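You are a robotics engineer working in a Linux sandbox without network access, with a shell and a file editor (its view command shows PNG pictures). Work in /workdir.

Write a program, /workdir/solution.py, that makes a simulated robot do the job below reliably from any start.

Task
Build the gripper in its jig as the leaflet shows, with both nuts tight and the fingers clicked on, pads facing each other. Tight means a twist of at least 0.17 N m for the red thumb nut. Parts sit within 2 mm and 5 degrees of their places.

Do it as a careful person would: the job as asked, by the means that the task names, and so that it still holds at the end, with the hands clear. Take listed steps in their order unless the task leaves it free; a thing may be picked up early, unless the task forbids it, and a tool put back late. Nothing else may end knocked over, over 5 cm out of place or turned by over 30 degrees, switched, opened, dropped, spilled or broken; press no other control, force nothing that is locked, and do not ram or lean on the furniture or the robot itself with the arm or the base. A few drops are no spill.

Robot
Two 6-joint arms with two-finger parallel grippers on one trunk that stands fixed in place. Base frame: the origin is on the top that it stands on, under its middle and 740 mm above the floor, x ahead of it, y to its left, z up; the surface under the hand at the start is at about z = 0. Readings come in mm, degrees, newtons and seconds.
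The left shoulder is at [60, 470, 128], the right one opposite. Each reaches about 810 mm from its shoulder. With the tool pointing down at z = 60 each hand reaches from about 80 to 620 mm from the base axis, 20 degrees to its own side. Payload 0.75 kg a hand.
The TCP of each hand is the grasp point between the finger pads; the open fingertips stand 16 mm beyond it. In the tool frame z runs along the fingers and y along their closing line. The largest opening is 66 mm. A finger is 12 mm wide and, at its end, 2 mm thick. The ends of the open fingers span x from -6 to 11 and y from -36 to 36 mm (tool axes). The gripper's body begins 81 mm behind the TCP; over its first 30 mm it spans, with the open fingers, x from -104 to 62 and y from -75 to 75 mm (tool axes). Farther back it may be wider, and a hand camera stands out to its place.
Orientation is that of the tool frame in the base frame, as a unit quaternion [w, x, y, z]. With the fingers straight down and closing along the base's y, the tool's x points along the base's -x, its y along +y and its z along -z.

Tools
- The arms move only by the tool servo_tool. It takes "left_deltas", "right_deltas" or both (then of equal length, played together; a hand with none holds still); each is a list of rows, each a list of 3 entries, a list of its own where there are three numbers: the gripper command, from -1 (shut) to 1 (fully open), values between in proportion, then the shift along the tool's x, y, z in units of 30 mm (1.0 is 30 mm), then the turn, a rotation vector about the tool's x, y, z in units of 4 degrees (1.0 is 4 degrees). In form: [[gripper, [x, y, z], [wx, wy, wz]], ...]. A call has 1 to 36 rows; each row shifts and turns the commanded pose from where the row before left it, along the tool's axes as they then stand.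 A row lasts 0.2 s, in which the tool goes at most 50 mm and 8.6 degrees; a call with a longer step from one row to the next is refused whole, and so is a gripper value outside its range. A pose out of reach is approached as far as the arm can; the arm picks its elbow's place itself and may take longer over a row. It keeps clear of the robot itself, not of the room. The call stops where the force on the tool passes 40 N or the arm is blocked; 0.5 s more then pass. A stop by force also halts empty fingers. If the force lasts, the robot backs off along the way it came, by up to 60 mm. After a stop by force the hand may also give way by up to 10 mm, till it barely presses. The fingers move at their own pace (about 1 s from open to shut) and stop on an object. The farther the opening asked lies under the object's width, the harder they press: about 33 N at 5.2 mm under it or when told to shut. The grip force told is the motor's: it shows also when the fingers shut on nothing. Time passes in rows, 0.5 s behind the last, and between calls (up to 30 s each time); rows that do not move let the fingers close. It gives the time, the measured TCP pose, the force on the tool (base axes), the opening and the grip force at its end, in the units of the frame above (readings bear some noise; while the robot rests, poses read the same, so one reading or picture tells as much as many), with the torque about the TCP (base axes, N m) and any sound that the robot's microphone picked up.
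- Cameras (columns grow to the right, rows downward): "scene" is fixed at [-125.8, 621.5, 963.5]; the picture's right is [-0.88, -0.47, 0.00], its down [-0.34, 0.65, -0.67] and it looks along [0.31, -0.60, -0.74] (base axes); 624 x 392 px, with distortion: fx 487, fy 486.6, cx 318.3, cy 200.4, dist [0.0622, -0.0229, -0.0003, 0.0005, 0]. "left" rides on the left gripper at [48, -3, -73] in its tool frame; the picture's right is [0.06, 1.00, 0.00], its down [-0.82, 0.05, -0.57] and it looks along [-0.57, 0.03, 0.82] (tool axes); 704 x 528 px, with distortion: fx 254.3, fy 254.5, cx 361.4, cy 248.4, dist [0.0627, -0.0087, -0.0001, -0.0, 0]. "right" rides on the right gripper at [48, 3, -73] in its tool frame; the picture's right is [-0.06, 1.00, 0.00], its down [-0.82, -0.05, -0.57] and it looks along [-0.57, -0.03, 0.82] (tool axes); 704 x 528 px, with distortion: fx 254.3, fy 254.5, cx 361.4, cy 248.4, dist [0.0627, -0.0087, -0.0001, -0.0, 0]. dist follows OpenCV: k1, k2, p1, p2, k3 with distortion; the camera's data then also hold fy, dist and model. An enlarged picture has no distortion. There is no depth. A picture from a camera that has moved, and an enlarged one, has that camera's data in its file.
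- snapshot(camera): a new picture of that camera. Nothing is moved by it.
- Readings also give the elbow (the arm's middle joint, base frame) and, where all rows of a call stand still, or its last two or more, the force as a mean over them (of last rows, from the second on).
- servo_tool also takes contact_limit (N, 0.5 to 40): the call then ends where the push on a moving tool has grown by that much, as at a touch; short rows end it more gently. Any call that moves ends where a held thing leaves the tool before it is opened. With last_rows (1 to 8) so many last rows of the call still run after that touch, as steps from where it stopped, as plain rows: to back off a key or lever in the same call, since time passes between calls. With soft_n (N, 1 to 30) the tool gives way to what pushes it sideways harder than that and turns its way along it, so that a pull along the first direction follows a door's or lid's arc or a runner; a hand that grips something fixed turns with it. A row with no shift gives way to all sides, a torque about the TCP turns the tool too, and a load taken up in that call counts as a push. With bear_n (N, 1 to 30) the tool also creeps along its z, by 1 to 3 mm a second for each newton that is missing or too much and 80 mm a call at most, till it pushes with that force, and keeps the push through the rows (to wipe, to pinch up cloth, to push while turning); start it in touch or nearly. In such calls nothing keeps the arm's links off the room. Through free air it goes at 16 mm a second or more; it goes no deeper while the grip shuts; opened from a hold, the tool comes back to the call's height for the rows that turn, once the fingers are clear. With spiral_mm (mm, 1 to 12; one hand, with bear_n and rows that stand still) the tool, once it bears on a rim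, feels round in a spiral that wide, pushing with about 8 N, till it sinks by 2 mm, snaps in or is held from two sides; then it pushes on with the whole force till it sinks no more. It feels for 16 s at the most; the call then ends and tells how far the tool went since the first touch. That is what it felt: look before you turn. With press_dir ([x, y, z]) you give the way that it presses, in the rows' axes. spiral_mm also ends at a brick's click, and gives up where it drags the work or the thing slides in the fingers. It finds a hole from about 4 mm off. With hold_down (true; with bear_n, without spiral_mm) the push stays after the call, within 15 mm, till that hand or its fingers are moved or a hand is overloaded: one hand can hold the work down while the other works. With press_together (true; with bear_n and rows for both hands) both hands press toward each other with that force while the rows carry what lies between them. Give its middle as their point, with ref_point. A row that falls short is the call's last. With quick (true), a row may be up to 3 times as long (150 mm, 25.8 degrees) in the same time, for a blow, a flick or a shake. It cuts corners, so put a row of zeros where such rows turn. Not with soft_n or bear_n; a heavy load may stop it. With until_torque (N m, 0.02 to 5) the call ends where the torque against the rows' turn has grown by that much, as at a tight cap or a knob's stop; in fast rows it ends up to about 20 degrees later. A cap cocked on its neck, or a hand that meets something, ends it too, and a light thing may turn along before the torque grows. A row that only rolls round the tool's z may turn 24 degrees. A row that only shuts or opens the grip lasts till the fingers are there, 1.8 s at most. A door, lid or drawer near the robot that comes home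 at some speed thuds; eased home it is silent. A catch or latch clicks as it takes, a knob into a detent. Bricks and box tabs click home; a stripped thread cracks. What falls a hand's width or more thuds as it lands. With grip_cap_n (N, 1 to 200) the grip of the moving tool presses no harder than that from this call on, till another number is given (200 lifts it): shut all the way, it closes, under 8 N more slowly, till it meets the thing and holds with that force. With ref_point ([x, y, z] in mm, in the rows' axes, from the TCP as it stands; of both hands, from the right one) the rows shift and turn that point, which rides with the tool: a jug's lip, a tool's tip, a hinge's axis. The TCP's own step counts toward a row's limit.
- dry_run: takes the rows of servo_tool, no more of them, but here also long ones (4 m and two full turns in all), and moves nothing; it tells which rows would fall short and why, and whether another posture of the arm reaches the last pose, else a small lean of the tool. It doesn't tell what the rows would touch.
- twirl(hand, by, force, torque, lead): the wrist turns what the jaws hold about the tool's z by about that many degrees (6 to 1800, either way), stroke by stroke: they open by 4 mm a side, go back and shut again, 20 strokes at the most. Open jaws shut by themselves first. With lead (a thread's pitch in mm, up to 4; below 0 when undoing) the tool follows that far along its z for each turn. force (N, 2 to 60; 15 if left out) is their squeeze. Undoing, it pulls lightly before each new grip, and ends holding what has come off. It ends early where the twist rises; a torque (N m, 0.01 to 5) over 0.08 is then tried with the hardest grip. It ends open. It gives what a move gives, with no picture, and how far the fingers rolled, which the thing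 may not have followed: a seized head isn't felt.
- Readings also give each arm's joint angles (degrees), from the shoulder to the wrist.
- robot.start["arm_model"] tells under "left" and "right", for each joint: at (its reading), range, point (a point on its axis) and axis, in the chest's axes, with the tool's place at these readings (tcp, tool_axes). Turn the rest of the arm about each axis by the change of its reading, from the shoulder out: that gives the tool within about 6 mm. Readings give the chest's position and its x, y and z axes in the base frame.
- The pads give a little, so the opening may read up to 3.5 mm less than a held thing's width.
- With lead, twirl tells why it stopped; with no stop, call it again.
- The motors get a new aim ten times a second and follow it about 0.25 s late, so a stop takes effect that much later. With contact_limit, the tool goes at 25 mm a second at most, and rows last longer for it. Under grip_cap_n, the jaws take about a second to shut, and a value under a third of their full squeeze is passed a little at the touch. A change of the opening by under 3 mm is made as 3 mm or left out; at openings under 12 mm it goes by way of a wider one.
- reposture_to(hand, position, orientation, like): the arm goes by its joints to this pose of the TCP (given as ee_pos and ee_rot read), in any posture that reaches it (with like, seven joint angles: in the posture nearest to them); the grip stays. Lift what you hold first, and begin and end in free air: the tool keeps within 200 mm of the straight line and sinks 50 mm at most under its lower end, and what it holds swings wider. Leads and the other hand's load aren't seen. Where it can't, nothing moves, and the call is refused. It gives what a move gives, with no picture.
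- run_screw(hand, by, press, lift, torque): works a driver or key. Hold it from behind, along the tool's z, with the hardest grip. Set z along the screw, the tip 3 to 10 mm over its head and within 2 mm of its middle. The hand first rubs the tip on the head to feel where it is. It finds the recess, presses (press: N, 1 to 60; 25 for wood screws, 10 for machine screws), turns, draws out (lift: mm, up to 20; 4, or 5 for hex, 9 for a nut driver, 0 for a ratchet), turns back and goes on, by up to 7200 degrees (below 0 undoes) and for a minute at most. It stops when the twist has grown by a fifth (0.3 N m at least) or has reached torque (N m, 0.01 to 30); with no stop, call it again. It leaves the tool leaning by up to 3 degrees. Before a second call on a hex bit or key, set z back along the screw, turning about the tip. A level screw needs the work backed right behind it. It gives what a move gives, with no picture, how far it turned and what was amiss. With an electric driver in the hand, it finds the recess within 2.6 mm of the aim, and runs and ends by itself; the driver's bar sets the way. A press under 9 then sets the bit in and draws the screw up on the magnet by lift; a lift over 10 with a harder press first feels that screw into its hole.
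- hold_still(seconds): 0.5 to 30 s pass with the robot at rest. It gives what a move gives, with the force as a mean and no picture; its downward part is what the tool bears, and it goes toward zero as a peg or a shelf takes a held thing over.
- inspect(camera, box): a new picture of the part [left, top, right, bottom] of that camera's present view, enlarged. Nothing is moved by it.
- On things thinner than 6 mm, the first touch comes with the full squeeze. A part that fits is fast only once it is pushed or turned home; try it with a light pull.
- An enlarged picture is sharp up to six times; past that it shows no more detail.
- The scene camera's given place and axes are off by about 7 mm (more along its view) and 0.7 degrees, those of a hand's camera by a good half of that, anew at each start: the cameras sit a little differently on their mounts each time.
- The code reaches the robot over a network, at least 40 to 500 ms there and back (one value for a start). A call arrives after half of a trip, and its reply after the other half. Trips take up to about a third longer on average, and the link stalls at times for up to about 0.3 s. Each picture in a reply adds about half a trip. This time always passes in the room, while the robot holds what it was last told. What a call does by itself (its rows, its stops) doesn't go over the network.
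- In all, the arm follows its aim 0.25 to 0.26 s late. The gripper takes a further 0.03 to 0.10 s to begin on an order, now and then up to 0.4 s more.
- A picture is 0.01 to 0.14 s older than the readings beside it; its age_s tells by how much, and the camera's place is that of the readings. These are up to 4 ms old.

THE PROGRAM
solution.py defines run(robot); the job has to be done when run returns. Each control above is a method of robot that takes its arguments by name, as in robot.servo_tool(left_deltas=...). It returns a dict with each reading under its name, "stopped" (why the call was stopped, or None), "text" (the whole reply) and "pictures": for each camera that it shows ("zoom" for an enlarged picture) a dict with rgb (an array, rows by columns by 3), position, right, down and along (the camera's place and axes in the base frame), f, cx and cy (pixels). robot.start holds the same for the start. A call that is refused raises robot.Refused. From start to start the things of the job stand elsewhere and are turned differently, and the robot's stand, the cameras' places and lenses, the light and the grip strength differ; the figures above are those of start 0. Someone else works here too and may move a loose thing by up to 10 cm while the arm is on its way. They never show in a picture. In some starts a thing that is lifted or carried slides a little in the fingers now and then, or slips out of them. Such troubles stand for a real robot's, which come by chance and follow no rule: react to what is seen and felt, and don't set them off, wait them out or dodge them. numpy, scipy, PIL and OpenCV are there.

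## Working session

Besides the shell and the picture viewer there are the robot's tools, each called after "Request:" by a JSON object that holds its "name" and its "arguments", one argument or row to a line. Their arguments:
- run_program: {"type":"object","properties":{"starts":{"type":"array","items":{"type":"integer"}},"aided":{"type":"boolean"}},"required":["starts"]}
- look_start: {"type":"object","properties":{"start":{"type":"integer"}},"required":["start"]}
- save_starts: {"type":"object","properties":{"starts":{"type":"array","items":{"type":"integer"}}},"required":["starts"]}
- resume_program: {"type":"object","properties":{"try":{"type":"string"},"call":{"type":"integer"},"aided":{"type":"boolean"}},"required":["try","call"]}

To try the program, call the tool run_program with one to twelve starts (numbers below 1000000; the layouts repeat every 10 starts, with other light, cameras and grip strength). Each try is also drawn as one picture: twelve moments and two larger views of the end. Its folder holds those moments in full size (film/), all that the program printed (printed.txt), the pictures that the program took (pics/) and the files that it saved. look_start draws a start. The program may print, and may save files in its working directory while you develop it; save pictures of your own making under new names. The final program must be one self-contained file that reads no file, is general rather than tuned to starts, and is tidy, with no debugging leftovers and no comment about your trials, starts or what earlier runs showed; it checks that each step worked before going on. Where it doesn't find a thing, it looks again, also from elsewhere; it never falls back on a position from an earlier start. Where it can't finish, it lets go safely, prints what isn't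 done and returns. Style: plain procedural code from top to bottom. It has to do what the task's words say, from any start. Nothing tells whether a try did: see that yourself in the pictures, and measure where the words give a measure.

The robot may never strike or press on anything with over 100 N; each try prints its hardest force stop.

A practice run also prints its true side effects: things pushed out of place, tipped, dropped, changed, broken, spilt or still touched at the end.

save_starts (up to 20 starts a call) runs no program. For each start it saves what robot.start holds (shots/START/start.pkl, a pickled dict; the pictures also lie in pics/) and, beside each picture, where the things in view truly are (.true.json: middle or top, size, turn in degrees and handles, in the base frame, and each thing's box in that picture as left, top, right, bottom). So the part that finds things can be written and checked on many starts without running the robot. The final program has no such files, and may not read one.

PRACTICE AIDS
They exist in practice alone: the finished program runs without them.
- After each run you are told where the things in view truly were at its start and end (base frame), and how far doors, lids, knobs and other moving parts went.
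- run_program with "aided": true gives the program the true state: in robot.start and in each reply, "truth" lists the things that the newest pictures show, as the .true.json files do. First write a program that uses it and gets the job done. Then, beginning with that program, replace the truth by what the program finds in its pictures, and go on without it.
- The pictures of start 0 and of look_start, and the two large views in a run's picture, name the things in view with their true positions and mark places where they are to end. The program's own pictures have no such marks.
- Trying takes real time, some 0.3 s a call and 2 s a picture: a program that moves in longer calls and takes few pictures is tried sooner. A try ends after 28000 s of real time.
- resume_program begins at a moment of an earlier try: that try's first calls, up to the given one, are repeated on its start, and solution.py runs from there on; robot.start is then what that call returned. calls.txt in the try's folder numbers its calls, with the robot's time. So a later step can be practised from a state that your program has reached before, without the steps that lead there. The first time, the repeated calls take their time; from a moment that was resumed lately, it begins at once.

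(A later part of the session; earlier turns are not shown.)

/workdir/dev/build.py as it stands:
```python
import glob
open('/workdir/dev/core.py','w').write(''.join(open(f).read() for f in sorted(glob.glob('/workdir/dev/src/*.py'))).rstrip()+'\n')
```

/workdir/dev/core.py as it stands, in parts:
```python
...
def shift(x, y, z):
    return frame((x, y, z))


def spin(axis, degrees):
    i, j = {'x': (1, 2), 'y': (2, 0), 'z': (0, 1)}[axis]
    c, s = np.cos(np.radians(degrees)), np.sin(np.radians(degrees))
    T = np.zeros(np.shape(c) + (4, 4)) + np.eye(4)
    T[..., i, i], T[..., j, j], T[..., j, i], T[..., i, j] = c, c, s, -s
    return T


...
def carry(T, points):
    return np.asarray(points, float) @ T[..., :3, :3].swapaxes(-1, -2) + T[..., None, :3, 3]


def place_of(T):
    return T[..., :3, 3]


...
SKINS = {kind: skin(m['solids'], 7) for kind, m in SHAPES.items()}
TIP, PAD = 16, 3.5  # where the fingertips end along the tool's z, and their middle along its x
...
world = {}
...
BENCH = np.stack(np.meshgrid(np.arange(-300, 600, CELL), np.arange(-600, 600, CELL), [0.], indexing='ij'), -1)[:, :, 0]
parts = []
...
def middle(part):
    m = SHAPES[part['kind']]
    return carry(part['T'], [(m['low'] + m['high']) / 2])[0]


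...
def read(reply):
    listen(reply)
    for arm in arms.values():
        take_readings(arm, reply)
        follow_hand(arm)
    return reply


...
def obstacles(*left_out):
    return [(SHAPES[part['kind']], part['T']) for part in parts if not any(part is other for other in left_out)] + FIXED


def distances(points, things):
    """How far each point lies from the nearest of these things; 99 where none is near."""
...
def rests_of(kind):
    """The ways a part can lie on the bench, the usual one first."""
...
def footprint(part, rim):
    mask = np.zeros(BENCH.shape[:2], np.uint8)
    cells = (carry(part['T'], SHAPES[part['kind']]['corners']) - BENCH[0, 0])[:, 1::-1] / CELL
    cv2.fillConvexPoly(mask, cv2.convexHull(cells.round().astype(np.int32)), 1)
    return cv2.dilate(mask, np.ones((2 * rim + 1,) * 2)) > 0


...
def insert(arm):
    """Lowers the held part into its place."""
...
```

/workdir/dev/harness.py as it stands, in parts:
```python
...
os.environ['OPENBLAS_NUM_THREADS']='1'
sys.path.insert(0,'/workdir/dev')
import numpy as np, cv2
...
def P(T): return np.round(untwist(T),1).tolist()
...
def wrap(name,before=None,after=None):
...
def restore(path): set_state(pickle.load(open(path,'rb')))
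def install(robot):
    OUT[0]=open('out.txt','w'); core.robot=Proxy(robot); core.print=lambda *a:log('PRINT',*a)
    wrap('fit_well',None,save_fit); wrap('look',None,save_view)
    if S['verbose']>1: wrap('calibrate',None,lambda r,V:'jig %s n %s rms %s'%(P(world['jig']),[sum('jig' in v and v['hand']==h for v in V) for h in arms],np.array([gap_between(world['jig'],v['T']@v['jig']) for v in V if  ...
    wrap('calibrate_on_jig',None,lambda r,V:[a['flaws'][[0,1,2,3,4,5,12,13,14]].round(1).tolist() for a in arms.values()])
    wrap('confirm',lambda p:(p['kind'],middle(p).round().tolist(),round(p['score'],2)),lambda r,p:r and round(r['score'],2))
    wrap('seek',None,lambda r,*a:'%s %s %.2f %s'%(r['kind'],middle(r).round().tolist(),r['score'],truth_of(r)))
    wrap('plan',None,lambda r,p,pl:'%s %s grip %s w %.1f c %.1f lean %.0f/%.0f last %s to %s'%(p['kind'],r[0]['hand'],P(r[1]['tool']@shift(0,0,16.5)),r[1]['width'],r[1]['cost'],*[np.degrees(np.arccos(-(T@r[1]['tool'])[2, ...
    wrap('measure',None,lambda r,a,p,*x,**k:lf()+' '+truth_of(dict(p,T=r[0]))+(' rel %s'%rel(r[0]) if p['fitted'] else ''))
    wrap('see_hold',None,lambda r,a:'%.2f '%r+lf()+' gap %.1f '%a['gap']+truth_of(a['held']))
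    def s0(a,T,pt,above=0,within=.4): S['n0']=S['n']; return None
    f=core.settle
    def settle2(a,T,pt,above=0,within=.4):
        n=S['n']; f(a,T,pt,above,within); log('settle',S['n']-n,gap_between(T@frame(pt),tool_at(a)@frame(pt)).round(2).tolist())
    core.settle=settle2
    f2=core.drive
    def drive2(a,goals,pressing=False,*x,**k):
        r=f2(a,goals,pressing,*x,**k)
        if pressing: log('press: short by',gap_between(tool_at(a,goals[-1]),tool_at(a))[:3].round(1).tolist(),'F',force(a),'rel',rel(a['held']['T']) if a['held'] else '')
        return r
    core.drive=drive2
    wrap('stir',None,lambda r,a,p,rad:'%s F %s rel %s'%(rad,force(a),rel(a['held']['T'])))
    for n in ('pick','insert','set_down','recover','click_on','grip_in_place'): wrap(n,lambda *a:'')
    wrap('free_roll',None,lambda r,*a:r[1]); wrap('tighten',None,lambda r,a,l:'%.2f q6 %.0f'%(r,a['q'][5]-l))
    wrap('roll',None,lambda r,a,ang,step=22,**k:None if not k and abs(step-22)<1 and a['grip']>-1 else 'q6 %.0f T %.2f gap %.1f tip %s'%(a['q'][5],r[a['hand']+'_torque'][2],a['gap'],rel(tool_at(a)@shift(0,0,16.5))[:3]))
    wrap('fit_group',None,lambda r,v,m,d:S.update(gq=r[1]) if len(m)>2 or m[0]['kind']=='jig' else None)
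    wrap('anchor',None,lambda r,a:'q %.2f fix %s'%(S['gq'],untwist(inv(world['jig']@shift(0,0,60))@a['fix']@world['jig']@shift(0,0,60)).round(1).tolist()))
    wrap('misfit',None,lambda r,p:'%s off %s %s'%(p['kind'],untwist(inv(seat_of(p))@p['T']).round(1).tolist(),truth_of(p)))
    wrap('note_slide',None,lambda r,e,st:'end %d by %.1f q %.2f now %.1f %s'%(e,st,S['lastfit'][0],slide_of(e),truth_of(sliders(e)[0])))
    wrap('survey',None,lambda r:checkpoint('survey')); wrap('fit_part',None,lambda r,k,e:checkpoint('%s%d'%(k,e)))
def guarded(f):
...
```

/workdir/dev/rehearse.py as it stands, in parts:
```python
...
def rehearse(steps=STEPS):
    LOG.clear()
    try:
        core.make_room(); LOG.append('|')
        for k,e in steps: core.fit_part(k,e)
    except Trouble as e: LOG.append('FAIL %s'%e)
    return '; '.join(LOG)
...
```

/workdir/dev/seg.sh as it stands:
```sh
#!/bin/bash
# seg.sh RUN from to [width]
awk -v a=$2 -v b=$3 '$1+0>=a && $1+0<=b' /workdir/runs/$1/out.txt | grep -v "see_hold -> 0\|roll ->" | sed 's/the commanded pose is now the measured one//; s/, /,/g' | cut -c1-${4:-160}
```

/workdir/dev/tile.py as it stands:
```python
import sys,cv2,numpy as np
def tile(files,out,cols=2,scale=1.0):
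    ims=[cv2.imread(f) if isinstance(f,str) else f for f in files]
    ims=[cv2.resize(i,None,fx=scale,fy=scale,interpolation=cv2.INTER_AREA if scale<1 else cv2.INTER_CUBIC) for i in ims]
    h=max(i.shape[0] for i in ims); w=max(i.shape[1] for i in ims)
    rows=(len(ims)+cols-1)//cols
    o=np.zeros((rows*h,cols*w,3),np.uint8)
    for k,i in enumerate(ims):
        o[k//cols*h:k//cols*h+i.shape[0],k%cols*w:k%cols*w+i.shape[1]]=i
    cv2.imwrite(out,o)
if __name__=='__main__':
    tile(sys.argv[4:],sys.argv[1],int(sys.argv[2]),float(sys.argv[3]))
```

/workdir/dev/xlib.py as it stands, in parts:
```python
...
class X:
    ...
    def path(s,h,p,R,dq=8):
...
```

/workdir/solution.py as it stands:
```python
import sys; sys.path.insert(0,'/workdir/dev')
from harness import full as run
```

```bash
cd /workdir/dev; export OPENBLAS_NUM_THREADS=1; cat > t21.py <<'EOF'
from rehearse import *
from tile import tile
ims=[]
for s in (10,11,12,13,14,15,17,19):
    restore('/workdir/runs/033_start%d/ck_survey.pkl'%s)
    im=np.zeros(BENCH.shape[:2]+(3,),np.uint8); im[world['bare']]=(120,80,40); im[world['heights']>0]=(90,90,90)
    for p,c in zip(parts,[(0,0,0),(200,200,200),(255,255,255),(60,60,60),(0,140,255),(0,140,255),(255,0,255),(0,200,200),(0,0,255),(0,0,255),(0,255,0),(0,255,0)]): im[footprint(p,0)]=c
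    im[norm(BENCH,axis=2)<50]=(0,90,0)
    ims.append(cv2.resize(im[::-1,::-1][20:-20,20:-20],None,fx=1.3,fy=1.3,interpolation=0))
    d=[(min(distances(carry(a['T'],SKINS[a['kind']]),[(SHAPES[b['kind']],b['T'])]).min() for b in parts if b is not a).round(),a['kind']) for a in parts]
    print(s,sorted(d)[:6], [ (p['kind'],distances(carry(p['T'],SKINS[p['kind']]),FIXED).min().round()) for p in parts if distances(carry(p['T'],SKINS[p['kind']]),FIXED).min()<45])
tile(ims,'/workdir/v/a.png',4,1)
EOF
python t21.py | sed 's/np.float64//g'
```

```text
10 [((9.0), 'jig'), ((9.0), 'nut'), ((15.0), 'body'), ((15.0), 'pinion'), ((23.0), 'finger'), ((28.0), 'cover')] [('cover', (40.0)), ('finger', (34.0)), ('pinion', (43.0))]
11 [((22.0), 'cover'), ((22.0), 'finger'), ((25.0), 'motor'), ((26.0), 'jig'), ((32.0), 'nut'), ((32.0), 'rack')] [('pinion', (28.0)), ('rack', (12.0))]
12 [((3.0), 'finger'), ((4.0), 'jig'), ((21.0), 'rack'), ((22.0), 'plate'), ((27.0), 'finger'), ((37.0), 'pinion')] [('jig', (-9.0)), ('body', (24.0)), ('cover', (43.0)), ('motor', (37.0))]
13 [((6.0), 'finger'), ((7.0), 'jig'), ((17.0), 'body'), ((17.0), 'finger'), ((27.0), 'pinion'), ((33.0), 'plate')] [('jig', (-9.0)), ('plate', (32.0)), ('cover', (21.0))]
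14 [((4.0), 'body'), ((4.0), 'jig'), ((14.0), 'plate'), ((33.0), 'pinion'), ((43.0), 'nut'), ((44.0), 'finger')] [('cover', (-2.0)), ('pinion', (26.0)), ('rack', (30.0))]
15 [((9.0), 'jig'), ((12.0), 'plate'), ((16.0), 'body'), ((26.0), 'motor'), ((28.0), 'finger'), ((29.0), 'nut')] [('jig', (-7.0))]
17 [((14.0), 'finger'), ((14.0), 'jig'), ((14.0), 'rack'), ((19.0), 'body'), ((19.0), 'plate'), ((27.0), 'nut')] [('jig', (-9.0)), ('body', (24.0)), ('rack', (21.0))]
19 [((5.0), 'cover'), ((6.0), 'jig'), ((14.0), 'rack'), ((20.0), 'pinion'), ((23.0), 'rack'), ((25.0), 'plate')] [('body', (22.0)), ('nut', (31.0)), ('rack', (15.0))]
```

View /workdir/v/a.png

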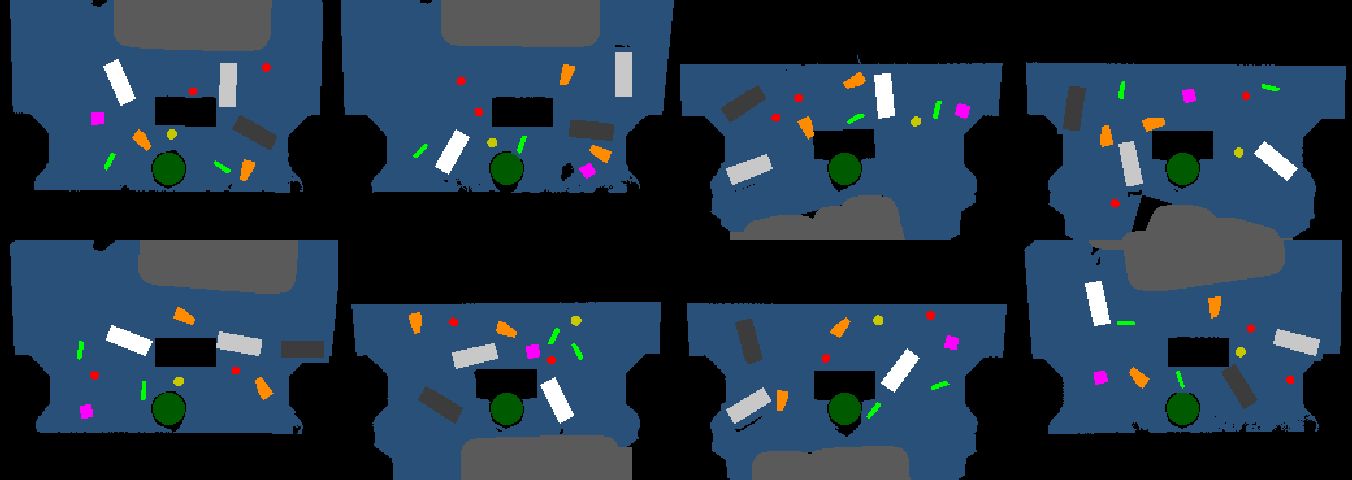

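```bash
cd /workdir/dev; export OPENBLAS_NUM_THREADS=1; python - <<'EOF'
s=open('harness.py').read()
s=s.replace("wrap('confirm',lambda p:(p['kind'],middle(p).round().tolist(),round(p['score'],2)),lambda r,p:r and round(r['score'],2))","wrap('confirm',lambda a,p:(p['kind'],middle(p).round().tolist(),round(float(p['score']),2)),lambda r,a,p:str(r and round(r['score'],2)))")
s=s.replace("lambda r,p,pl:'%s %s grip","lambda r,p,pl=None:'none' if not r else '%s %s grip").replace("r[1]['tool']@shift(0,0,16.5)","r[1]['tool']@shift(PAD,0,TIP)")
s=s.replace("sys.path.insert(0,'/workdir/dev')","sys.path.insert(0,os.path.dirname(os.path.abspath(__file__)))")
s=s.replace("wrap('survey',None,","wrap('hemmed_in',None,lambda r,p:'%s %s'%(p['kind'],r)); wrap('survey',None,")
open('harness.py','w').write(s)
EOF
head -8 dv.py; cat > freeze.sh <<'EOF'
#!/bin/bash
cd /workdir/dev; python build.py; mkdir -p frozen; cp core.py harness.py dv.py frozen/
printf "import sys\nsys.path.insert(0,'/workdir/dev/frozen')\nfrom harness import full as run\n" > /workdir/solution.py
EOF
chmod +x freeze.sh; ./freeze.sh; cat > rand.py <<'EOF'
from rehearse import *
RUNS=['033_start%d'%s for s in (10,11,12,13,14,15,17,19)]
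def layout(seed):
    rng=np.random.default_rng(seed); restore('/workdir/runs/%s/ck_survey.pkl'%RUNS[seed%8])
    loose=parts[1:]; del parts[1:]; J=place_of(world['jig'])
    inner=cv2.erode(world['bare'].astype(np.uint8)|footprint(parts[0],3)|(norm(BENCH,axis=2)<70),np.ones((5,5)))>0
    for p in loose:
        while True:
            xy=np.array([rng.uniform(-20,310),rng.uniform(-370,370)])
            if rng.random()<.3: xy=J[:2]+rng.uniform(-160,160,2)
            p['T']=shift(*xy,0)@spin('z',rng.uniform(0,360))@rests_of(p['kind'])[0]; pts=carry(p['T'],SKINS[p['kind']])
            if xy[0]>-20 and not (footprint(p,2)&~inner).any() and distances(pts,obstacles()[:1]).min()>3 and distances(pts,obstacles()[1:]).min()>12: break
        parts.append(p)
if __name__=='__main__':
    for seed in range(int(sys.argv[1]),int(sys.argv[2])):
        t=time.time(); layout(seed); print(seed,P(world['jig'])[:2],rehearse(),'%.0fs'%(time.time()-t),flush=True)
EOF
nohup nice python rand.py 0 48 > rand1.txt 2>&1 &
```

```text
import sys,pickle,time,glob,types
sys.path.insert(0,'/workdir/dev')
import core
from core import *
from tile import tile
np.set_printoptions(precision=2,suppress=True,linewidth=200)
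def draw(view,items,others=(),k=1):
    im=cv2.resize(np.clip(view['image'],0,255).astype(np.uint8)[:,:,::-1],None,fx=k,fy=k,interpolation=cv2.INTER_CUBIC)
```

Request:
{"name": "run_program", "arguments": {
  "starts": [20,21,22,23,24,25,26,27,28,29],
  "aided": true
}}

```text
start 20: the program ran to its end; ended at 1330 s after 793 calls; force stops 0; side effects: none; picture: runs/034_start20/film.png
truly, at the start (base frame, mm): mounting plate middle [264.0, 153.0, 36.0], turned 24.0 degrees; gripper motor middle [152.0, 218.0, 28.0], turned 4.0 degrees; gripper body middle [258.0, -181.0, 22.0], turned 180.0 degrees; brass pinion middle [104.0, -9.0, 10.0], turned -82.0 degrees; slotted cover middle [113.0, -267.0, 4.0], turned -120.0 degrees; toothed rack middle [20.0, 181.0, 16.0], turned -27.0 degrees; toothed rack middle [6.0, -165.0, 16.0], turned 57.0 degrees; red thumb nut middle [313.0, -299.0, 7.0], turned -98.0 degrees; gripper finger middle [-8.0, -246.0, 6.0], turned 170.0 degrees; red thumb nut middle [238.0, -75.0, 7.0], turned -178.0 degrees; gripper finger middle [85.0, 80.0, 6.0], turned -131.0 degrees
truly, at the end (base frame, mm): mounting plate middle [175.0, -50.0, 46.0], turned -90.0 degrees; gripper body middle [175.0, -50.0, 45.0], turned -90.0 degrees; brass pinion middle [175.0, -50.0, 67.0], turned -1.0 degrees; slotted cover middle [175.0, -50.0, 71.0], turned -90.0 degrees; toothed rack middle [190.0, -50.0, 73.0], turned 90.0 degrees; toothed rack middle [159.0, -49.0, 73.0], turned -90.0 degrees; red thumb nut middle [175.0, -103.0, 82.0], turned -61.0 degrees; gripper finger middle [182.0, -69.0, 107.0], turned 90.0 degrees; red thumb nut middle [175.0, 3.0, 82.0], turned -153.0 degrees; gripper finger middle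 [167.0, -30.0, 107.0], turned -90.0 degrees; gripper leaflet middle [468.0, -69.0, 133.0], turned -92.0 degrees

start 21: the program ran to its end; ended at 1714 s after 918 calls; force stops 0; side effects: none; picture: runs/034_start21/film.png
truly, at the start (base frame, mm): mounting plate middle [51.0, 165.0, 36.0], turned 151.0 degrees; gripper motor middle [0.0, -191.0, 28.0], turned -61.0 degrees; gripper body middle [292.0, -360.0, 22.0], turned -180.0 degrees; brass pinion middle [80.0, 43.0, 10.0], turned 143.0 degrees; slotted cover middle [120.0, -263.0, 4.0], turned 85.0 degrees; toothed rack middle [54.0, 263.0, 16.0], turned 134.0 degrees; red thumb nut middle [271.0, 139.0, 7.0], turned -46.0 degrees; gripper finger middle [289.0, -187.0, 6.0], turned 169.0 degrees; red thumb nut middle [175.0, 86.0, 7.0], turned 144.0 degrees; gripper finger middle [49.0, -285.0, 6.0], turned 68.0 degrees; yellow plug middle [166.0, 556.0, 7.0], turned -90.0 degrees
truly, at the end (base frame, mm): mounting plate middle [175.0, -50.0, 46.0], turned -90.0 degrees; gripper motor middle [175.0, -50.0, 47.0], turned -90.0 degrees; gripper body middle [175.0, -50.0, 45.0], turned -90.0 degrees; brass pinion middle [175.0, -50.0, 67.0], turned -131.0 degrees; slotted cover middle [175.0, -50.0, 71.0], turned 90.0 degrees; toothed rack middle [191.0, -54.0, 73.0], turned 90.0 degrees; toothed rack middle [160.0, -48.0, 73.0], turned -91.0 degrees; red thumb nut middle [175.0, -103.0, 82.0], turned 151.0 degrees; gripper finger middle [168.0, -29.0, 107.0], turned -91.0 degrees; red thumb nut middle [175.0, 3.0, 82.0], turned -121.0 degrees; gripper finger middle [49.0, -285.0, 6.0], turned 68.0 degrees; yellow plug middle [166.0, 556.0, 7.0], turned -90.0 degrees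; gripper leaflet middle [480.0, -43.0, 133.0], turned -90.0 degrees

start 22: the program ran to its end; ended at 883 s after 492 calls; force stops 0; side effects: none; picture: runs/034_start22/film.png
truly, at the start (base frame, mm): mounting plate middle [223.0, -124.0, 36.0], turned 6.0 degrees; gripper motor middle [177.0, -364.0, 28.0], turned -107.0 degrees; gripper body middle [-3.0, 291.0, 22.0], turned -70.0 degrees; brass pinion middle [145.0, -221.0, 10.0], turned 128.0 degrees; slotted cover middle [200.0, 308.0, 4.0], turned -57.0 degrees; toothed rack middle [154.0, -36.0, 16.0], turned -64.0 degrees; toothed rack middle [182.0, -287.0, 16.0], turned -15.0 degrees; red thumb nut middle [218.0, 142.0, 7.0], turned 30.0 degrees; gripper finger middle [127.0, 112.0, 6.0], turned -150.0 degrees; red thumb nut middle [157.0, 209.0, 7.0], turned -105.0 degrees; gripper finger middle [265.0, -33.0, 6.0], turned 124.0 degrees
truly, at the end (base frame, mm): mounting plate middle [75.0, 0.0, 46.0], turned -90.0 degrees; gripper body middle [74.0, 0.0, 45.0], turned 90.0 degrees; slotted cover middle [239.0, 181.0, 4.0], turned -90.0 degrees; toothed rack middle [129.0, -293.0, 5.0], turned -21.0 degrees; red thumb nut middle [218.0, 88.0, 7.0], turned 109.0 degrees; gripper finger middle [9.0, 227.0, 6.0], turned 61.0 degrees; red thumb nut middle [126.0, 190.0, 7.0], turned -105.0 degrees; gripper finger middle [206.0, -179.0, 6.0], turned -115.0 degrees

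start 23: the program ran to its end; ended at 338 s after 168 calls; force stops 0; side effects: none; picture: runs/034_start23/film.png
truly, at the start (base frame, mm): mounting plate middle [27.0, -285.0, 36.0], turned -129.0 degrees; gripper motor middle [226.0, -17.0, 28.0], turned -74.0 degrees; gripper body middle [14.0, 162.0, 22.0], turned 12.0 degrees; brass pinion middle [54.0, -172.0, 10.0], turned -108.0 degrees; slotted cover middle [183.0, 335.0, 4.0], turned -8.0 degrees; toothed rack middle [239.0, 189.0, 16.0], turned -6.0 degrees; toothed rack middle [253.0, -265.0, 16.0], turned 75.0 degrees; red thumb nut middle [227.0, -190.0, 7.0], turned 176.0 degrees; gripper finger middle [98.0, 239.0, 6.0], turned 15.0 degrees; gripper finger middle [143.0, 91.0, 6.0], turned -69.0 degrees
truly, at the end (base frame, mm): mounting plate middle [74.0, 4.0, 51.0], turned 78.0 degrees; gripper motor middle [226.0, -17.0, 28.0], turned -74.0 degrees; gripper body middle [14.0, 162.0, 22.0], turned 12.0 degrees; brass pinion middle [54.0, -172.0, 10.0], turned -108.0 degrees; slotted cover middle [183.0, 335.0, 4.0], turned -8.0 degrees; toothed rack middle [239.0, 189.0, 16.0], turned -6.0 degrees; toothed rack middle [253.0, -265.0, 16.0], turned 75.0 degrees; red thumb nut middle [227.0, -190.0, 7.0], turned 176.0 degrees; gripper finger middle [98.0, 239.0, 6.0], turned 15.0 degrees; gripper finger middle [143.0, 91.0, 6.0], turned -69.0 degrees

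start 24: the program ran to its end; ended at 1890 s after 1024 calls; force stops 0; side effects: none; picture: runs/034_start24/film.png
truly, at the start (base frame, mm): mounting plate middle [211.0, 126.0, 36.0], turned -112.0 degrees; gripper motor middle [-7.0, 255.0, 28.0], turned -170.0 degrees; gripper body middle [202.0, -215.0, 22.0], turned -101.0 degrees; brass pinion middle [86.0, -30.0, 10.0], turned 110.0 degrees; slotted cover middle [189.0, -409.0, 4.0], turned -91.0 degrees; toothed rack middle [57.0, 79.0, 16.0], turned 178.0 degrees; toothed rack middle [181.0, 275.0, 16.0], turned 174.0 degrees; red thumb nut middle [104.0, 230.0, 7.0], turned -47.0 degrees; gripper finger middle [287.0, -49.0, 6.0], turned -110.0 degrees; red thumb nut middle [121.0, -204.0, 7.0], turned -27.0 degrees; gripper finger middle [65.0, -289.0, 6.0], turned 36.0 degrees; gripper leaflet middle [473.0, -150.0, 133.0], turned -94.0 degrees; yellow plug middle [166.0, 555.0, 7.0], turned -90.0 degrees
truly, at the end (base frame, mm): mounting plate middle [175.0, -50.0, 46.0], turned -90.0 degrees; gripper body middle [174.0, -50.0, 45.0], turned -90.0 degrees; brass pinion middle [175.0, -49.0, 67.0], turned -155.0 degrees; slotted cover middle [175.0, -50.0, 71.0], turned 90.0 degrees; toothed rack middle [159.0, -53.0, 73.0], turned -91.0 degrees; toothed rack middle [190.0, -51.0, 73.0], turned 90.0 degrees; red thumb nut middle [175.0, -103.0, 82.0], turned -70.0 degrees; gripper finger middle [167.0, -34.0, 107.0], turned -90.0 degrees; red thumb nut middle [175.0, 3.0, 82.0], turned 77.0 degrees; gripper finger middle [182.0, -70.0, 107.0], turned 90.0 degrees; yellow plug middle [166.0, 555.0, 7.0], turned -90.0 degrees; gripper leaflet middle [473.0, -150.0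, 133.0], turned -94.0 degrees

start 25: the program ran to its end; ended at 990 s after 530 calls; force stops 0; side effects: none; picture: runs/034_start25/film.png
truly, at the start (base frame, mm): mounting plate middle [20.0, -154.0, 36.0], turned 26.0 degrees; gripper motor middle [172.0, -80.0, 28.0], turned 7.0 degrees; gripper body middle [160.0, 97.0, 22.0], turned -77.0 degrees; brass pinion middle [266.0, -214.0, 10.0], turned -84.0 degrees; slotted cover middle [11.0, 205.0, 4.0], turned -123.0 degrees; toothed rack middle [218.0, -146.0, 16.0], turned 156.0 degrees; toothed rack middle [170.0, -217.0, 16.0], turned -153.0 degrees; red thumb nut middle [145.0, -136.0, 7.0], turned -176.0 degrees; gripper finger middle [261.0, 275.0, 6.0], turned -164.0 degrees; red thumb nut middle [265.0, 162.0, 7.0], turned -179.0 degrees; gripper finger middle [241.0, -3.0, 6.0], turned -109.0 degrees
truly, at the end (base frame, mm): mounting plate middle [75.0, 0.0, 46.0], turned -90.0 degrees; gripper body middle [75.0, 1.0, 45.0], turned -90.0 degrees; slotted cover middle [-1.0, 156.0, 4.0], turned 114.0 degrees; toothed rack middle [60.0, 3.0, 73.0], turned -90.0 degrees; red thumb nut middle [210.0, -149.0, 7.0], turned 175.0 degrees; gripper finger middle [102.0, 229.0, 6.0], turned 46.0 degrees; red thumb nut middle [210.0, 179.0, 7.0], turned -179.0 degrees; gripper finger middle [219.0, 58.0, 6.0], turned -49.0 degrees; yellow plug middle [84.0, -606.0, 7.0], turned 90.0 degrees

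start 26: the program ran to its end; ended at 396 s after 182 calls; force stops 0; side effects: none; picture: runs/034_start26/film.png
truly, at the start (base frame, mm): mounting plate middle [118.0, -219.0, 36.0], turned 87.0 degrees; gripper motor middle [236.0, -282.0, 28.0], turned -22.0 degrees; gripper body middle [75.0, 225.0, 22.0], turned 128.0 degrees; brass pinion middle [208.0, -23.0, 10.0], turned -134.0 degrees; slotted cover middle [213.0, 347.0, 4.0], turned -51.0 degrees; toothed rack middle [163.0, -348.0, 16.0], turned -86.0 degrees; toothed rack middle [272.0, -88.0, 16.0], turned 107.0 degrees; red thumb nut middle [219.0, 242.0, 7.0], turned 66.0 degrees; gripper finger middle [187.0, 53.0, 6.0], turned 133.0 degrees; red thumb nut middle [205.0, -135.0, 7.0], turned -141.0 degrees; gripper finger middle [233.0, 130.0, 6.0], turned -97.0 degrees
truly, at the end (base frame, mm): mounting plate middle [114.0, -49.0, 50.0], turned -32.0 degrees; gripper motor middle [236.0, -282.0, 28.0], turned -22.0 degrees; gripper body middle [75.0, 225.0, 22.0], turned 128.0 degrees; brass pinion middle [208.0, -23.0, 10.0], turned -134.0 degrees; slotted cover middle [213.0, 347.0, 4.0], turned -51.0 degrees; toothed rack middle [163.0, -348.0, 16.0], turned -86.0 degrees; toothed rack middle [272.0, -88.0, 16.0], turned 107.0 degrees; red thumb nut middle [219.0, 242.0, 7.0], turned 66.0 degrees; gripper finger middle [187.0, 53.0, 6.0], turned 133.0 degrees; red thumb nut middle [205.0, -135.0, 7.0], turned -141.0 degrees; gripper finger middle [233.0, 130.0, 6.0], turned -97.0 degrees; yellow plug middle [84.0, -606.0, 7.0], turned 90.0 degrees

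start 27: the program ran to its end; ended at 1569 s after 818 calls; force stops 0; side effects: none; picture: runs/034_start27/film.png
truly, at the start (base frame, mm): mounting plate middle [119.0, -169.0, 36.0], turned -37.0 degrees; gripper motor middle [205.0, -328.0, 28.0], turned -102.0 degrees; gripper body middle [8.0, 296.0, 22.0], turned 123.0 degrees; brass pinion middle [273.0, -102.0, 10.0], turned 156.0 degrees; slotted cover middle [206.0, 296.0, 4.0], turned 16.0 degrees; toothed rack middle [-5.0, -88.0, 16.0], turned 141.0 degrees; toothed rack middle [74.0, -292.0, 16.0], turned -73.0 degrees; red thumb nut middle [155.0, 59.0, 7.0], turned 36.0 degrees; gripper finger middle [253.0, 13.0, 6.0], turned -33.0 degrees; red thumb nut middle [289.0, -262.0, 7.0], turned -37.0 degrees; gripper finger middle [23.0, 193.0, 6.0], turned 179.0 degrees
truly, at the end (base frame, mm): mounting plate middle [75.0, 0.0, 46.0], turned -90.0 degrees; gripper body middle [75.0, 0.0, 45.0], turned -90.0 degrees; brass pinion middle [75.0, 0.0, 67.0], turned 30.0 degrees; slotted cover middle [75.0, 0.0, 71.0], turned 90.0 degrees; toothed rack middle [59.0, 0.0, 73.0], turned -91.0 degrees; toothed rack middle [90.0, -1.0, 73.0], turned 90.0 degrees; red thumb nut middle [75.0, 53.0, 82.0], turned -115.0 degrees; gripper finger middle [68.0, 19.0, 107.0], turned -90.0 degrees; red thumb nut middle [75.0, -53.0, 82.0], turned 13.0 degrees; gripper finger middle [82.0, -20.0, 107.0], turned 90.0 degrees

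start 28: the program ran to its end; ended at 1372 s after 816 calls; force stops 0; side effects: none; picture: runs/034_start28/film.png
truly, at the start (base frame, mm): mounting plate middle [192.0, 129.0, 36.0], turned -76.0 degrees; gripper motor middle [297.0, 107.0, 28.0], turned 161.0 degrees; gripper body middle [17.0, 253.0, 22.0], turned 75.0 degrees; brass pinion middle [150.0, -44.0, 10.0], turned -8.0 degrees; slotted cover middle [197.0, 286.0, 4.0], turned -76.0 degrees; toothed rack middle [250.0, -260.0, 16.0], turned -46.0 degrees; toothed rack middle [264.0, -165.0, 16.0], turned 91.0 degrees; red thumb nut middle [272.0, 342.0, 7.0], turned -41.0 degrees; gripper finger middle [254.0, -94.0, 6.0], turned -31.0 degrees; red thumb nut middle [127.0, -112.0, 7.0], turned -70.0 degrees; gripper finger middle [281.0, 11.0, 6.0], turned -99.0 degrees
truly, at the end (base frame, mm): mounting plate middle [75.0, 0.0, 46.0], turned 90.0 degrees; gripper motor middle [75.0, 0.0, 47.0], turned 90.0 degrees; gripper body middle [75.0, 0.0, 45.0], turned 90.0 degrees; brass pinion middle [75.0, 0.0, 67.0], turned 60.0 degrees; slotted cover middle [75.0, 0.0, 71.0], turned -90.0 degrees; toothed rack middle [90.0, 0.0, 73.0], turned 90.0 degrees; toothed rack middle [59.0, 0.0, 73.0], turned -90.0 degrees; red thumb nut middle [75.0, -53.0, 82.0], turned 24.0 degrees; gripper finger middle [82.0, -19.0, 107.0], turned 90.0 degrees; red thumb nut middle [75.0, 53.0, 82.0], turned -28.0 degrees; gripper finger middle [67.0, 19.0, 107.0], turned -90.0 degrees; yellow plug middle [84.0, -606.0, 7.0], turned 90.0 degrees

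start 29: the program ran to its end; ended at 831 s after 479 calls; force stops 0; side effects: none; picture: runs/034_start29/film.png
truly, at the start (base frame, mm): mounting plate middle [328.0, 261.0, 36.0], turned -168.0 degrees; gripper motor middle [100.0, 253.0, 28.0], turned 11.0 degrees; gripper body middle [203.0, -349.0, 22.0], turned -105.0 degrees; brass pinion middle [174.0, -178.0, 10.0], turned -119.0 degrees; slotted cover middle [69.0, -173.0, 4.0], turned 30.0 degrees; toothed rack middle [92.0, 9.0, 16.0], turned 19.0 degrees; toothed rack middle [267.0, 173.0, 16.0], turned -93.0 degrees; red thumb nut middle [246.0, -208.0, 7.0], turned -73.0 degrees; gripper finger middle [99.0, 139.0, 6.0], turned 52.0 degrees; red thumb nut middle [86.0, -330.0, 7.0], turned 113.0 degrees; gripper finger middle [313.0, -101.0, 6.0], turned -173.0 degrees; gripper leaflet middle [491.0, -69.0, 133.0], turned -82.0 degrees
truly, at the end (base frame, mm): mounting plate middle [175.0, -50.0, 46.0], turned 90.0 degrees; gripper body middle [175.0, -50.0, 45.0], turned -90.0 degrees; brass pinion middle [175.0, -50.0, 67.0], turned 41.0 degrees; slotted cover middle [3.0, -169.0, 4.0], turned 36.0 degrees; toothed rack middle [190.0, -48.0, 73.0], turned 90.0 degrees; toothed rack middle [160.0, -52.0, 73.0], turned -90.0 degrees; red thumb nut middle [191.0, -257.0, 7.0], turned 44.0 degrees; gripper finger middle [473.0, 341.0, 6.0], turned -128.0 degrees; red thumb nut middle [500.0, -391.0, 7.0], turned -67.0 degrees; gripper finger middle [291.0, -352.0, 6.0], turned 96.0 degrees; gripper leaflet middle [491.0, -69.0, 133.0], turned -82.0 degrees
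```

```bash
cd /workdir; cat > dev/ov.sh <<'EOF'
#!/bin/bash
for d in /workdir/runs/$1*; do echo "== $(basename $d) $(grep CHECKPOINT $d/out.txt | awk '{printf "%s:%s ", $4,$5}')"; grep "PRINT\|Error" $d/out.txt | sed 's/PRINT//; s/Trying again://; s/Not done.*//; s/ [0-9]*s  */ /' | cut -c1-${2:-80} | awk '{k=$0; sub(/^[0-9]+ +/,"",k); if (!(k in n)) o[i++]=k; n[k]=n[k]" "$1} END{for(j=0;j<i;j++) print "   " o[j] " @" n[o[j]]}'; done
EOF
chmod +x dev/ov.sh; dev/ov.sh 034; wc -l dev/rand1.txt; grep -c FAIL dev/rand1.txt
```

```text
== 034_start20 survey:75 plate0:115 motor0:153 body0:197 pinion0:238 rack0:283 rack1:320 cover0:359 nut0:471 nut1:584 finger0:686 finger1:764 
   The gripper is built. @ 787
== 034_start21 survey:87 plate0:170 motor0:214 body0:288 pinion0:362 rack0:399 rack1:449 cover0:496 nut0:614 nut1:755 
   the arm was stopped: stopped in row 6 (right hand): the held thing left the  @ 302
   the cover needs another grip @ 452
   the nut is not where it was @ 617
   the finger does not sit right @ 862 866 870 874 878 882 886 890 894 898 902 906 910
   Stopped, because the finger could not be fitted.  @ 912
== 034_start22 survey:75 plate0:108 motor0:140 body0:235 pinion0:275 rack0:309 
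   the arm was stopped: stopped in row 6 (right hand): the held thing left the  @ 329
   no way to move the rack @ 466 468 470 472 474 476 478 480 482 484
   Stopped, because the rack could not be fitted.  @ 486
== 034_start23 survey:72 
   the arm was stopped: stopped in row 4 (right hand): the held thing left the  @ 104
   Stopped, because a plate is nowhere to be seen.  @ 162
== 034_start24 survey:84 plate0:117 motor0:160 body0:209 pinion0:250 rack0:295 rack1:377 cover0:454 nut0:571 nut1:725 finger0:822 finger1:894 
   the rack does not sit right @ 333
   the cover needs another grip @ 389
   Stopped, because the fingers could not be centred.  @ 1018
== 034_start25 survey:69 plate0:132 motor0:174 body0:227 pinion0:264 rack0:299 rack1:339 
   the arm was stopped: stopped in row 5 (right hand): the held thing left the t @ 87
   the arm was stopped: stopped in row 6 (left hand): the held thing left the t @ 362
   the finger needs another grip @ 419 480
   no way to move the cover @ 506 508 510 512 514 516 518 520 522
   Stopped, because the cover could not be fitted.  @ 524
== 034_start26 survey:69 
   the arm was stopped: stopped in row 6 (right hand): the held thing left the t @ 97
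   Stopped, because a plate is nowhere to be seen.  @ 176
== 034_start27 survey:75 plate0:113 motor0:161 body0:202 pinion0:241 rack0:311 rack1:353 cover0:401 nut0:525 nut1:645 finger0:717 finger1:786 
   The gripper is built. @ 812
== 034_start28 survey:76 plate0:111 motor0:147 body0:217 pinion0:251 rack0:283 rack1:322 cover0:364 nut0:484 nut1:600 finger0:691 finger1:758 
   no clear way for the hand @ 165
   The gripper is built. @ 810
== 034_start29 survey:76 plate0:138 motor0:168 body0:211 pinion0:248 rack0:285 rack1:326 
   the cover has shifted @ 336
   the cover is not where it was @ 343
   no way to move the cover @ 453 455 457 459 461 463 465 467 469 471
   Stopped, because the cover could not be fitted.  @ 473
46 dev/rand1.txt
0
```

```bash
cd /workdir; dev/seg.sh 034_start21 288 312 200; echo; dev/seg.sh 034_start22 309 345 200; echo; dev/seg.sh 034_start23 72 106 200; echo; dev/seg.sh 034_start25 69 100 200; dev/seg.sh 034_start25 339 375 200; echo; dev/seg.sh 034_start26 69 100 200
```

```text
288 535s  measure -> q 0.95 d [0.3,-1.1,-0.7,-0.4,0.4,0.1] est-truth [0.6 0.2 0.9] yaw -90.0 tilt 0 
288 535s  misfit -> body off [0.5,0.4,1.1,-0.0,0.1,0.0] est-truth [0.6 0.2 0.9] yaw -90.0 tilt 0 
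288 535s CHECKPOINT body0 288
289 535s  plan -> pinion right grip [0.0,0.0,12.1,0.0,180.0,0.0] w 13.4 c 1.7 lean 0/0 last True to [175.1,-49.3,56.7,0.0,0.0,89.9] cpu 9
289 535s  pick 
292 550s   measure -> q 0.90 d [0.2,-0.5,0.0,-0.0,0.2,0.1] est-truth [ 0.8  0.4 -0.7] yaw 143.0 tilt 0 
297 557s   measure -> q 0.90 d [-0.1,0.3,0.7,-0.1,-0.0,-0.1] est-truth [ 0.7  0.7 -0. ] yaw 143.0 tilt 0 
299 561s   settle 2 [0.24,-0.03,-0.11,-0.63,-0.12,0.05]
302 566s      ! servo_tool stopped in row 6 (right hand): the held thing left the tool;  []
302 566s   pick TROUBLE the arm was stopped: stopped in row 6 (right hand): the held thing left the tool; 
302 566s  PRINT Trying again: the arm was stopped: stopped in row 6 (right hand): the held thing left the tool; 
302 566s  recover 
302 566s  recover 
311 583s   confirm ('pinion',[81.0,51.0,10.0],0.7)
312 583s   confirm -> 0.82 
312 583s  seek -> pinion [81.0,51.0,9.0] 0.82 est-truth [ 0.1  1.2 -0.8] yaw 146.0 tilt 0 cpu 3

309 572s  measure -> q 0.92 d [0.5,0.0,-0.6,0.1,-0.5,0.2] est-truth [1.5 1.7 0.6] yaw -90.0 tilt 0 
309 572s  misfit -> rack off [-0.8,0.1,0.9,-0.3,0.2,0.1] est-truth [1.5 1.7 0.6] yaw -90.0 tilt 0 
309 572s  note_slide -> end 0 by -0.8 q 0.92 now -0.8 est-truth [ 1.7  1.7 -0.3] yaw -90.0 tilt 0 
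309 572s CHECKPOINT rack0 309
312 579s  plan -> rack right grip [20.0,1.5,15.0,180.0,0.0,0.0] w 7.0 c 1.9 lean 0/0 last True to [90.9,1.9,56.7,0.0,0.0,-90.0] 
312 579s  pick 
315 582s   measure -> q 0.94 d [0.8,-0.1,-1.0,-0.1,-0.5,-0.1] est-truth [ 1.8  2.2 -1.3] yaw -15.0 tilt 0 
320 589s   measure -> q 0.95 d [0.4,-0.1,0.3,-0.1,-0.1,-0.0] est-truth [ 2.2  2.1 -0.9] yaw -15.0 tilt 0 
326 598s   settle 6 [-0.15,-0.07,-0.11,-0.19,0.34,-0.19]
329 603s      ! servo_tool stopped in row 6 (right hand): the held thing left the tool;  []
329 603s   pick TROUBLE the arm was stopped: stopped in row 6 (right hand): the held thing left the tool; 
329 603s  PRINT Trying again: the arm was stopped: stopped in row 6 (right hand): the held thing left the tool; 
329 603s  recover 
329 603s  recover 
335 611s  seek -> rack [130.0,-291.0,5.0] 0.76 est-truth [ 1.4  1.6 -0.2] yaw -21.0 tilt 90 cpu 6
335 611s  plan -> none 
335 611s  plan -> finger left grip [5.7,7.2,9.9,105.8,0.0,145.6] w 32.5 c 1.6 lean 5/5 last False to [1.5,201.5,12.5,-54.1,92.4,42.8] cpu 5
335 611s  pick 
340 630s   measure -> q 0.88 d [0.8,0.9,-0.4,0.3,-0.2,-0.6] est-truth [ 1.   2.3 -0.5] yaw -150.0 tilt 103 
345 637s   measure -> q 0.88 d [-0.1,-0.1,0.1,-0.1,-0.1,0.1] est-truth [ 1.   2.2 -0.4] yaw -150.0 tilt 103 

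72 158s   confirm -> 0.86 
72 158s  seek -> rack [248.0,-269.0,16.0] 0.86 est-truth [-5.4 -3.9  0.2] yaw 75.0 tilt 0 cpu 8
72 158s  seek -> rack [240.0,187.0,16.0] 0.76 est-truth [ 1.1 -2.   0. ] yaw -6.0 tilt 0 cpu 6
72 158s CHECKPOINT survey 72
72 158s  plan -> finger left grip [1.7,7.2,9.0,0.0,60.0,0.0] w 32.5 c 1.8 lean 17/17 last False to [199.6,241.9,12.5,129.9,23.7,-102.6] cpu 5
72 158s hemmed_in -> finger False cpu 5
73 158s  plan -> plate right grip [-53.0,1.2,44.1,-121.0,-121.0,-12.7] w 5.8 c 12.3 lean 12/12 last True to [73.1,-0.8,10.0,0.0,0.0,89.3] cpu 10
73 158s  pick 
76 185s   measure -> q 0.92 d [-0.5,0.6,-0.4,0.0,-0.3,0.1] est-truth [-5.  -0.2 -0.3] yaw -129.0 tilt 0 
81 192s   measure -> q 0.92 d [-0.2,0.1,-0.1,0.0,-0.0,0.0] est-truth [-5.2 -0.1 -0.4] yaw -129.0 tilt 0 
83 196s   settle 2 [0.53,-0.34,0.19,-0.17,0.18,-0.11]
87 201s   see_hold -> 1.36 q 0.92 d [0.7,0.3,-0.4,0.5,-0.4,-0.1] gap 5.2 est-truth [-5.8 -0.7 -0.1] yaw -129.0 tilt 1 
87 201s  insert 
93 213s   see_hold -> 11.70 q 0.53 d [-0.0,0.4,-1.1,-0.3,0.6,-0.9] gap 5.2 est-truth [-1.8 -0.5  0.5] yaw 89.0 tilt 11 
94 213s   anchor -> q 0.73 fix [-0.1,-0.2,0.3,0.1,0.1,-0.1] 
102 230s   settle 7 [0.45,1.47,4.89,-0.0,0.59,0.21]
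103 230s   see_hold -> 61.26 q 0.63 d [0.1,0.2,-0.3,-0.1,-0.4,0.7] gap 5.9 est-truth [12.8 -0.  -2.1] yaw 78.0 tilt 35 cpu 9
104 241s      ! servo_tool stopped in row 4 (right hand): the held thing left the tool;  []
104 241s   insert TROUBLE the arm was stopped: stopped in row 4 (right hand): the held thing left the tool; 
104 241s  PRINT Trying again: the arm was stopped: stopped in row 4 (right hand): the held thing left the tool; 
104 241s  recover 
104 241s  recover 

69 137s   confirm -> 0.87 
69 137s  seek -> rack [222.0,-145.0,16.0] 0.87 est-truth [4.1 1.2 0.5] yaw 156.0 tilt 0 cpu 8
69 137s CHECKPOINT survey 69
69 137s  plan -> body left grip [0.0,0.0,32.0,180.0,0.0,0.0] w 48.0 c 0.7 lean 0/0 last False to [172.0,236.0,0.0,0.0,0.0,120.0] cpu 4
69 137s hemmed_in -> body False cpu 4
71 137s  plan -> plate right grip [53.0,1.2,44.1,-121.0,-121.0,-12.7] w 5.8 c 12.3 lean 12/12 last True to [78.2,0.5,10.0,0.0,0.0,90.3] cpu 15
71 137s  pick 
76 164s   measure -> q 0.85 d [-0.2,0.0,0.1,-0.2,0.1,0.0] est-truth [3.8 0.4 0.2] yaw 26.0 tilt 0 
81 172s   measure -> q 0.83 d [-0.1,0.0,-0.2,0.1,0.0,0.0] est-truth [3.7 0.4 0. ] yaw 26.0 tilt 0 
84 177s   settle 3 [0.63,0.24,-0.11,0.03,-0.46,-0.08]
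87 182s      ! servo_tool stopped in row 5 (right hand): the held thing left the tool;  []
87 182s   pick TROUBLE the arm was stopped: stopped in row 5 (right hand): the held thing left the tool; 
87 182s  PRINT Trying again: the arm was stopped: stopped in row 5 (right hand): the held thing left the tool; 
87 182s  recover 
87 182s  recover 
93 188s  seek -> plate [9.0,-162.0,36.0] 0.80 est-truth [4.4 0.4 0.1] yaw 27.0 tilt 0 cpu 4
94 188s  plan -> plate right grip [-53.0,-1.2,44.1,121.0,-121.0,12.7] w 5.8 c 12.3 lean 12/12 last True to [78.2,0.5,10.0,0.0,0.0,-89.7] cpu 11
94 188s  pick 
97 205s   measure -> q 0.84 d [-0.0,0.2,-0.0,-0.1,0.1,0.0] est-truth [4.5 0.7 0.1] yaw 27.0 tilt 0 
339 580s  measure -> q 0.93 d [-0.2,0.0,-0.4,0.2,-0.1,0.0] est-truth [2.8 0.5 0. ] yaw 90.0 tilt 0 
339 580s  misfit -> rack off [0.0,-0.4,0.3,0.5,0.0,0.0] est-truth [2.8 0.5 0. ] yaw 90.0 tilt 0 
339 580s  note_slide -> end 1 by 0.0 q 0.93 now 2.6 est-truth [ 3.3  0.5 -0.3] yaw 90.0 tilt 0 
339 580s CHECKPOINT rack1 339
342 593s  plan -> cover left grip [0.0,0.0,3.2,0.0,180.0,0.0] w 48.0 c 2.0 lean 0/0 last True to [78.2,0.5,67.0,0.0,0.0,-89.7] cpu 5
342 593s  pick 
345 597s   measure -> q 0.79 d [0.5,-0.4,0.5,-0.7,0.5,-0.2] est-truth [ 2.3 -0.4  0.1] yaw -123.0 tilt 0 
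350 605s   measure -> q 0.88 d [-0.2,-0.2,-0.1,0.3,0.1,0.0] est-truth [ 2.1 -0.7 -0. ] yaw -123.0 tilt 0 
355 612s   settle 5 [0.15,-0.31,-0.02,0.62,-0.13,-0.06]
359 618s  insert 
362 623s      ! servo_tool stopped in row 6 (left hand): the held thing left the tool;  ['heard: thud']
362 623s   insert TROUBLE the arm was stopped: stopped in row 6 (left hand): the held thing left the tool; 
362 623s  PRINT Trying again: the arm was stopped: stopped in row 6 (left hand): the held thing left the tool; 
362 623s  recover 
364 626s  recover 
372 646s   confirm ('cover',[49.0,-392.0,4.0],0.45)
373 646s   confirm -> None 

69 134s   confirm -> 0.89 
69 134s  seek -> rack [273.0,-86.0,17.0] 0.89 est-truth [1.3 1.8 0.7] yaw 107.0 tilt 0 cpu 7
69 134s  seek -> rack [164.0,-346.0,16.0] 0.75 est-truth [ 1.2  1.8 -0. ] yaw -86.0 tilt 0 cpu 6
69 134s CHECKPOINT survey 69
72 160s      dry: left hand would fall short: row 6,7 (row 6: the arm would meet the robot's body; short by 9.0 mm and 0.0 degrees; no clear posture reaches the last pose from here; it does with the t
73 160s      dry: left hand would fall short: row 6,7 (row 6: the arm would meet the robot's body; short by 9.0 mm and 0.0 degrees; no clear posture reaches the last pose from here; it does with the t
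74 160s  plan -> plate right grip [-53.0,1.2,44.1,-121.0,-121.0,-12.7] w 5.8 c 12.3 lean 12/12 last True to [76.7,2.0,10.0,0.0,0.0,90.0] cpu 17
74 160s  pick 
77 168s   measure -> q 0.91 d [0.3,-0.6,0.0,0.2,-0.4,0.0] est-truth [1.1 1.3 0.1] yaw 87.0 tilt 0 
82 174s   measure -> q 0.84 d [-0.2,0.0,0.3,0.1,-0.0,0.0] est-truth [0.9 1.3 0.4] yaw 87.0 tilt 0 
88 184s   settle 6 [0.13,0.49,0.26,-0.14,0.18,0.08]
92 189s   see_hold -> 2.29 q 0.87 d [-0.1,0.9,-0.8,1.0,0.1,0.3] gap 5.4 est-truth [ 0.2  2.  -0.3] yaw 87.0 tilt 1 
92 189s  insert 
97 200s      ! servo_tool stopped in row 6 (right hand): the held thing left the tool;  []
97 200s   insert TROUBLE the arm was stopped: stopped in row 6 (right hand): the held thing left the tool; 
97 200s  PRINT Trying again: the arm was stopped: stopped in row 6 (right hand): the held thing left the tool; 
97 200s  recover 
97 200s  recover 
```

```bash
cd /workdir; dev/seg.sh 034_start25 372 385 200 | head -20; echo; dev/seg.sh 034_start29 326 362 200; cd dev;  ls ../runs/034_start26/views ../runs/034_start23/views | tr '\n' ' ' | sed 's/.pkl//g'; ls ../runs/034_start25/views | tr '\n' ' ' | sed 's/.pkl//g' | cut -c 380-520
```

```text
372 646s   confirm ('cover',[49.0,-392.0,4.0],0.45)
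373 646s   confirm -> None 
376 656s   confirm ('cover',[107.0,-373.0,24.0],0.4)
377 656s   confirm -> None cpu 3
380 672s   confirm ('cover',[58.0,-355.0,24.0],0.36)
381 672s   confirm -> None 

326 510s  measure -> q 0.93 d [-0.0,0.7,-0.1,-0.8,0.0,-0.0] est-truth [-0.1  0.6 -0.4] yaw 90.0 tilt 0 
326 510s  misfit -> rack off [-0.6,-0.0,-0.1,0.2,-0.6,0.0] est-truth [-0.1  0.6 -0.4] yaw 90.0 tilt 0 
326 510s  note_slide -> end 1 by -0.6 q 0.93 now -2.7 est-truth [-0.   0.5 -0.3] yaw 90.0 tilt 0 
326 510s CHECKPOINT rack1 326
326 510s  plan -> cover right grip [0.0,0.0,1.4,180.0,0.0,0.0] w 48.0 c 1.3 lean 0/0 last True to [174.9,-49.8,67.0,0.0,0.0,-89.4] 
326 510s  pick 
331 526s   measure -> q 0.81 d [-0.2,0.7,0.2,-0.5,0.5,0.1] est-truth [ 0.6 -0.7 -0.2] yaw 30.0 tilt 0 
336 534s   measure -> q 0.29 d [-1.5,-0.2,-0.2,-0.0,0.0,0.5] est-truth [65.2 -4.9 -0.3] yaw 36.0 tilt 0 
336 534s   pick TROUBLE the cover has shifted
336 534s  PRINT Trying again: the cover has shifted
336 534s  recover 
336 534s  recover 
339 540s  plan -> cover right grip [0.0,0.0,1.4,0.0,180.0,0.0] w 48.0 c 1.3 lean 1/0 last True to [174.9,-49.8,67.0,0.0,0.0,90.6] 
339 540s  pick 
343 546s   measure -> q 0.28 d [-7.7,2.1,-0.6,-0.2,0.0,6.0] est-truth [58.9 -2.6 -0.8] yaw 36.0 tilt 0 
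343 546s   pick TROUBLE the cover is not where it was
343 546s  PRINT Trying again: the cover is not where it was
343 546s  recover 
343 546s  recover 
348 554s  seek -> cover [4.0,-170.0,4.0] 0.84 est-truth [ 0.7 -1.4 -0.1] yaw 36.0 tilt 0 
348 554s  plan -> none cpu 6
348 554s  plan -> finger right grip [2.0,0.0,33.4,120.4,0.0,133.8] w 18.0 c 0.9 lean 7/7 last False to [304.0,-379.1,12.5,-83.8,75.7,66.2] 
348 554s  pick 
352 571s   measure -> q 0.97 d [0.4,2.0,-0.9,0.0,0.0,1.3] est-truth [ 0.3  1.9 -0.8] yaw -173.0 tilt 103 
357 577s   measure -> q 0.91 d [-0.3,-0.3,-0.2,0.0,-0.0,-0.1] est-truth [-0.   1.7 -1.1] yaw -173.0 tilt 103 
359 580s   settle 2 [0.0,0.26,-0.16,-0.65,0.34,0.04]
../runs/034_start23/views: 0003 0006 0009 0012 0017 0020 0023 0026 0029 0034 0039 0042 0045 0050 0053 0056 0059 0064 0069 0072 0076 0081 0087 0093 0094 0103 0110 0115 0118 0121 0124 0127 0130 0133 0136 0141 0144 0147 0150 0153 0156 0159 0162  ../runs/034_start26/views: 0003 0006 0009 0012 0017 0020 0023 0026 0029 0034 0039 0042 0045 0050 0053 0056 0059 0064 0069 0077 0082 0092 0104 0107 0110 0113 0116 0119 0122 0125 0131 0132 0136 0137 0146 0151 0154 0157 0160 0163 0166 0169 0170 0173 0176  0359 0368 0373 0374 0377 0378 0381 0382 0387 0390 0395 0400 0405 0408 0419 0424 0429 0440 0443 0453 0458 0467 0470 0480 0485 0490 0497 0500 
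```

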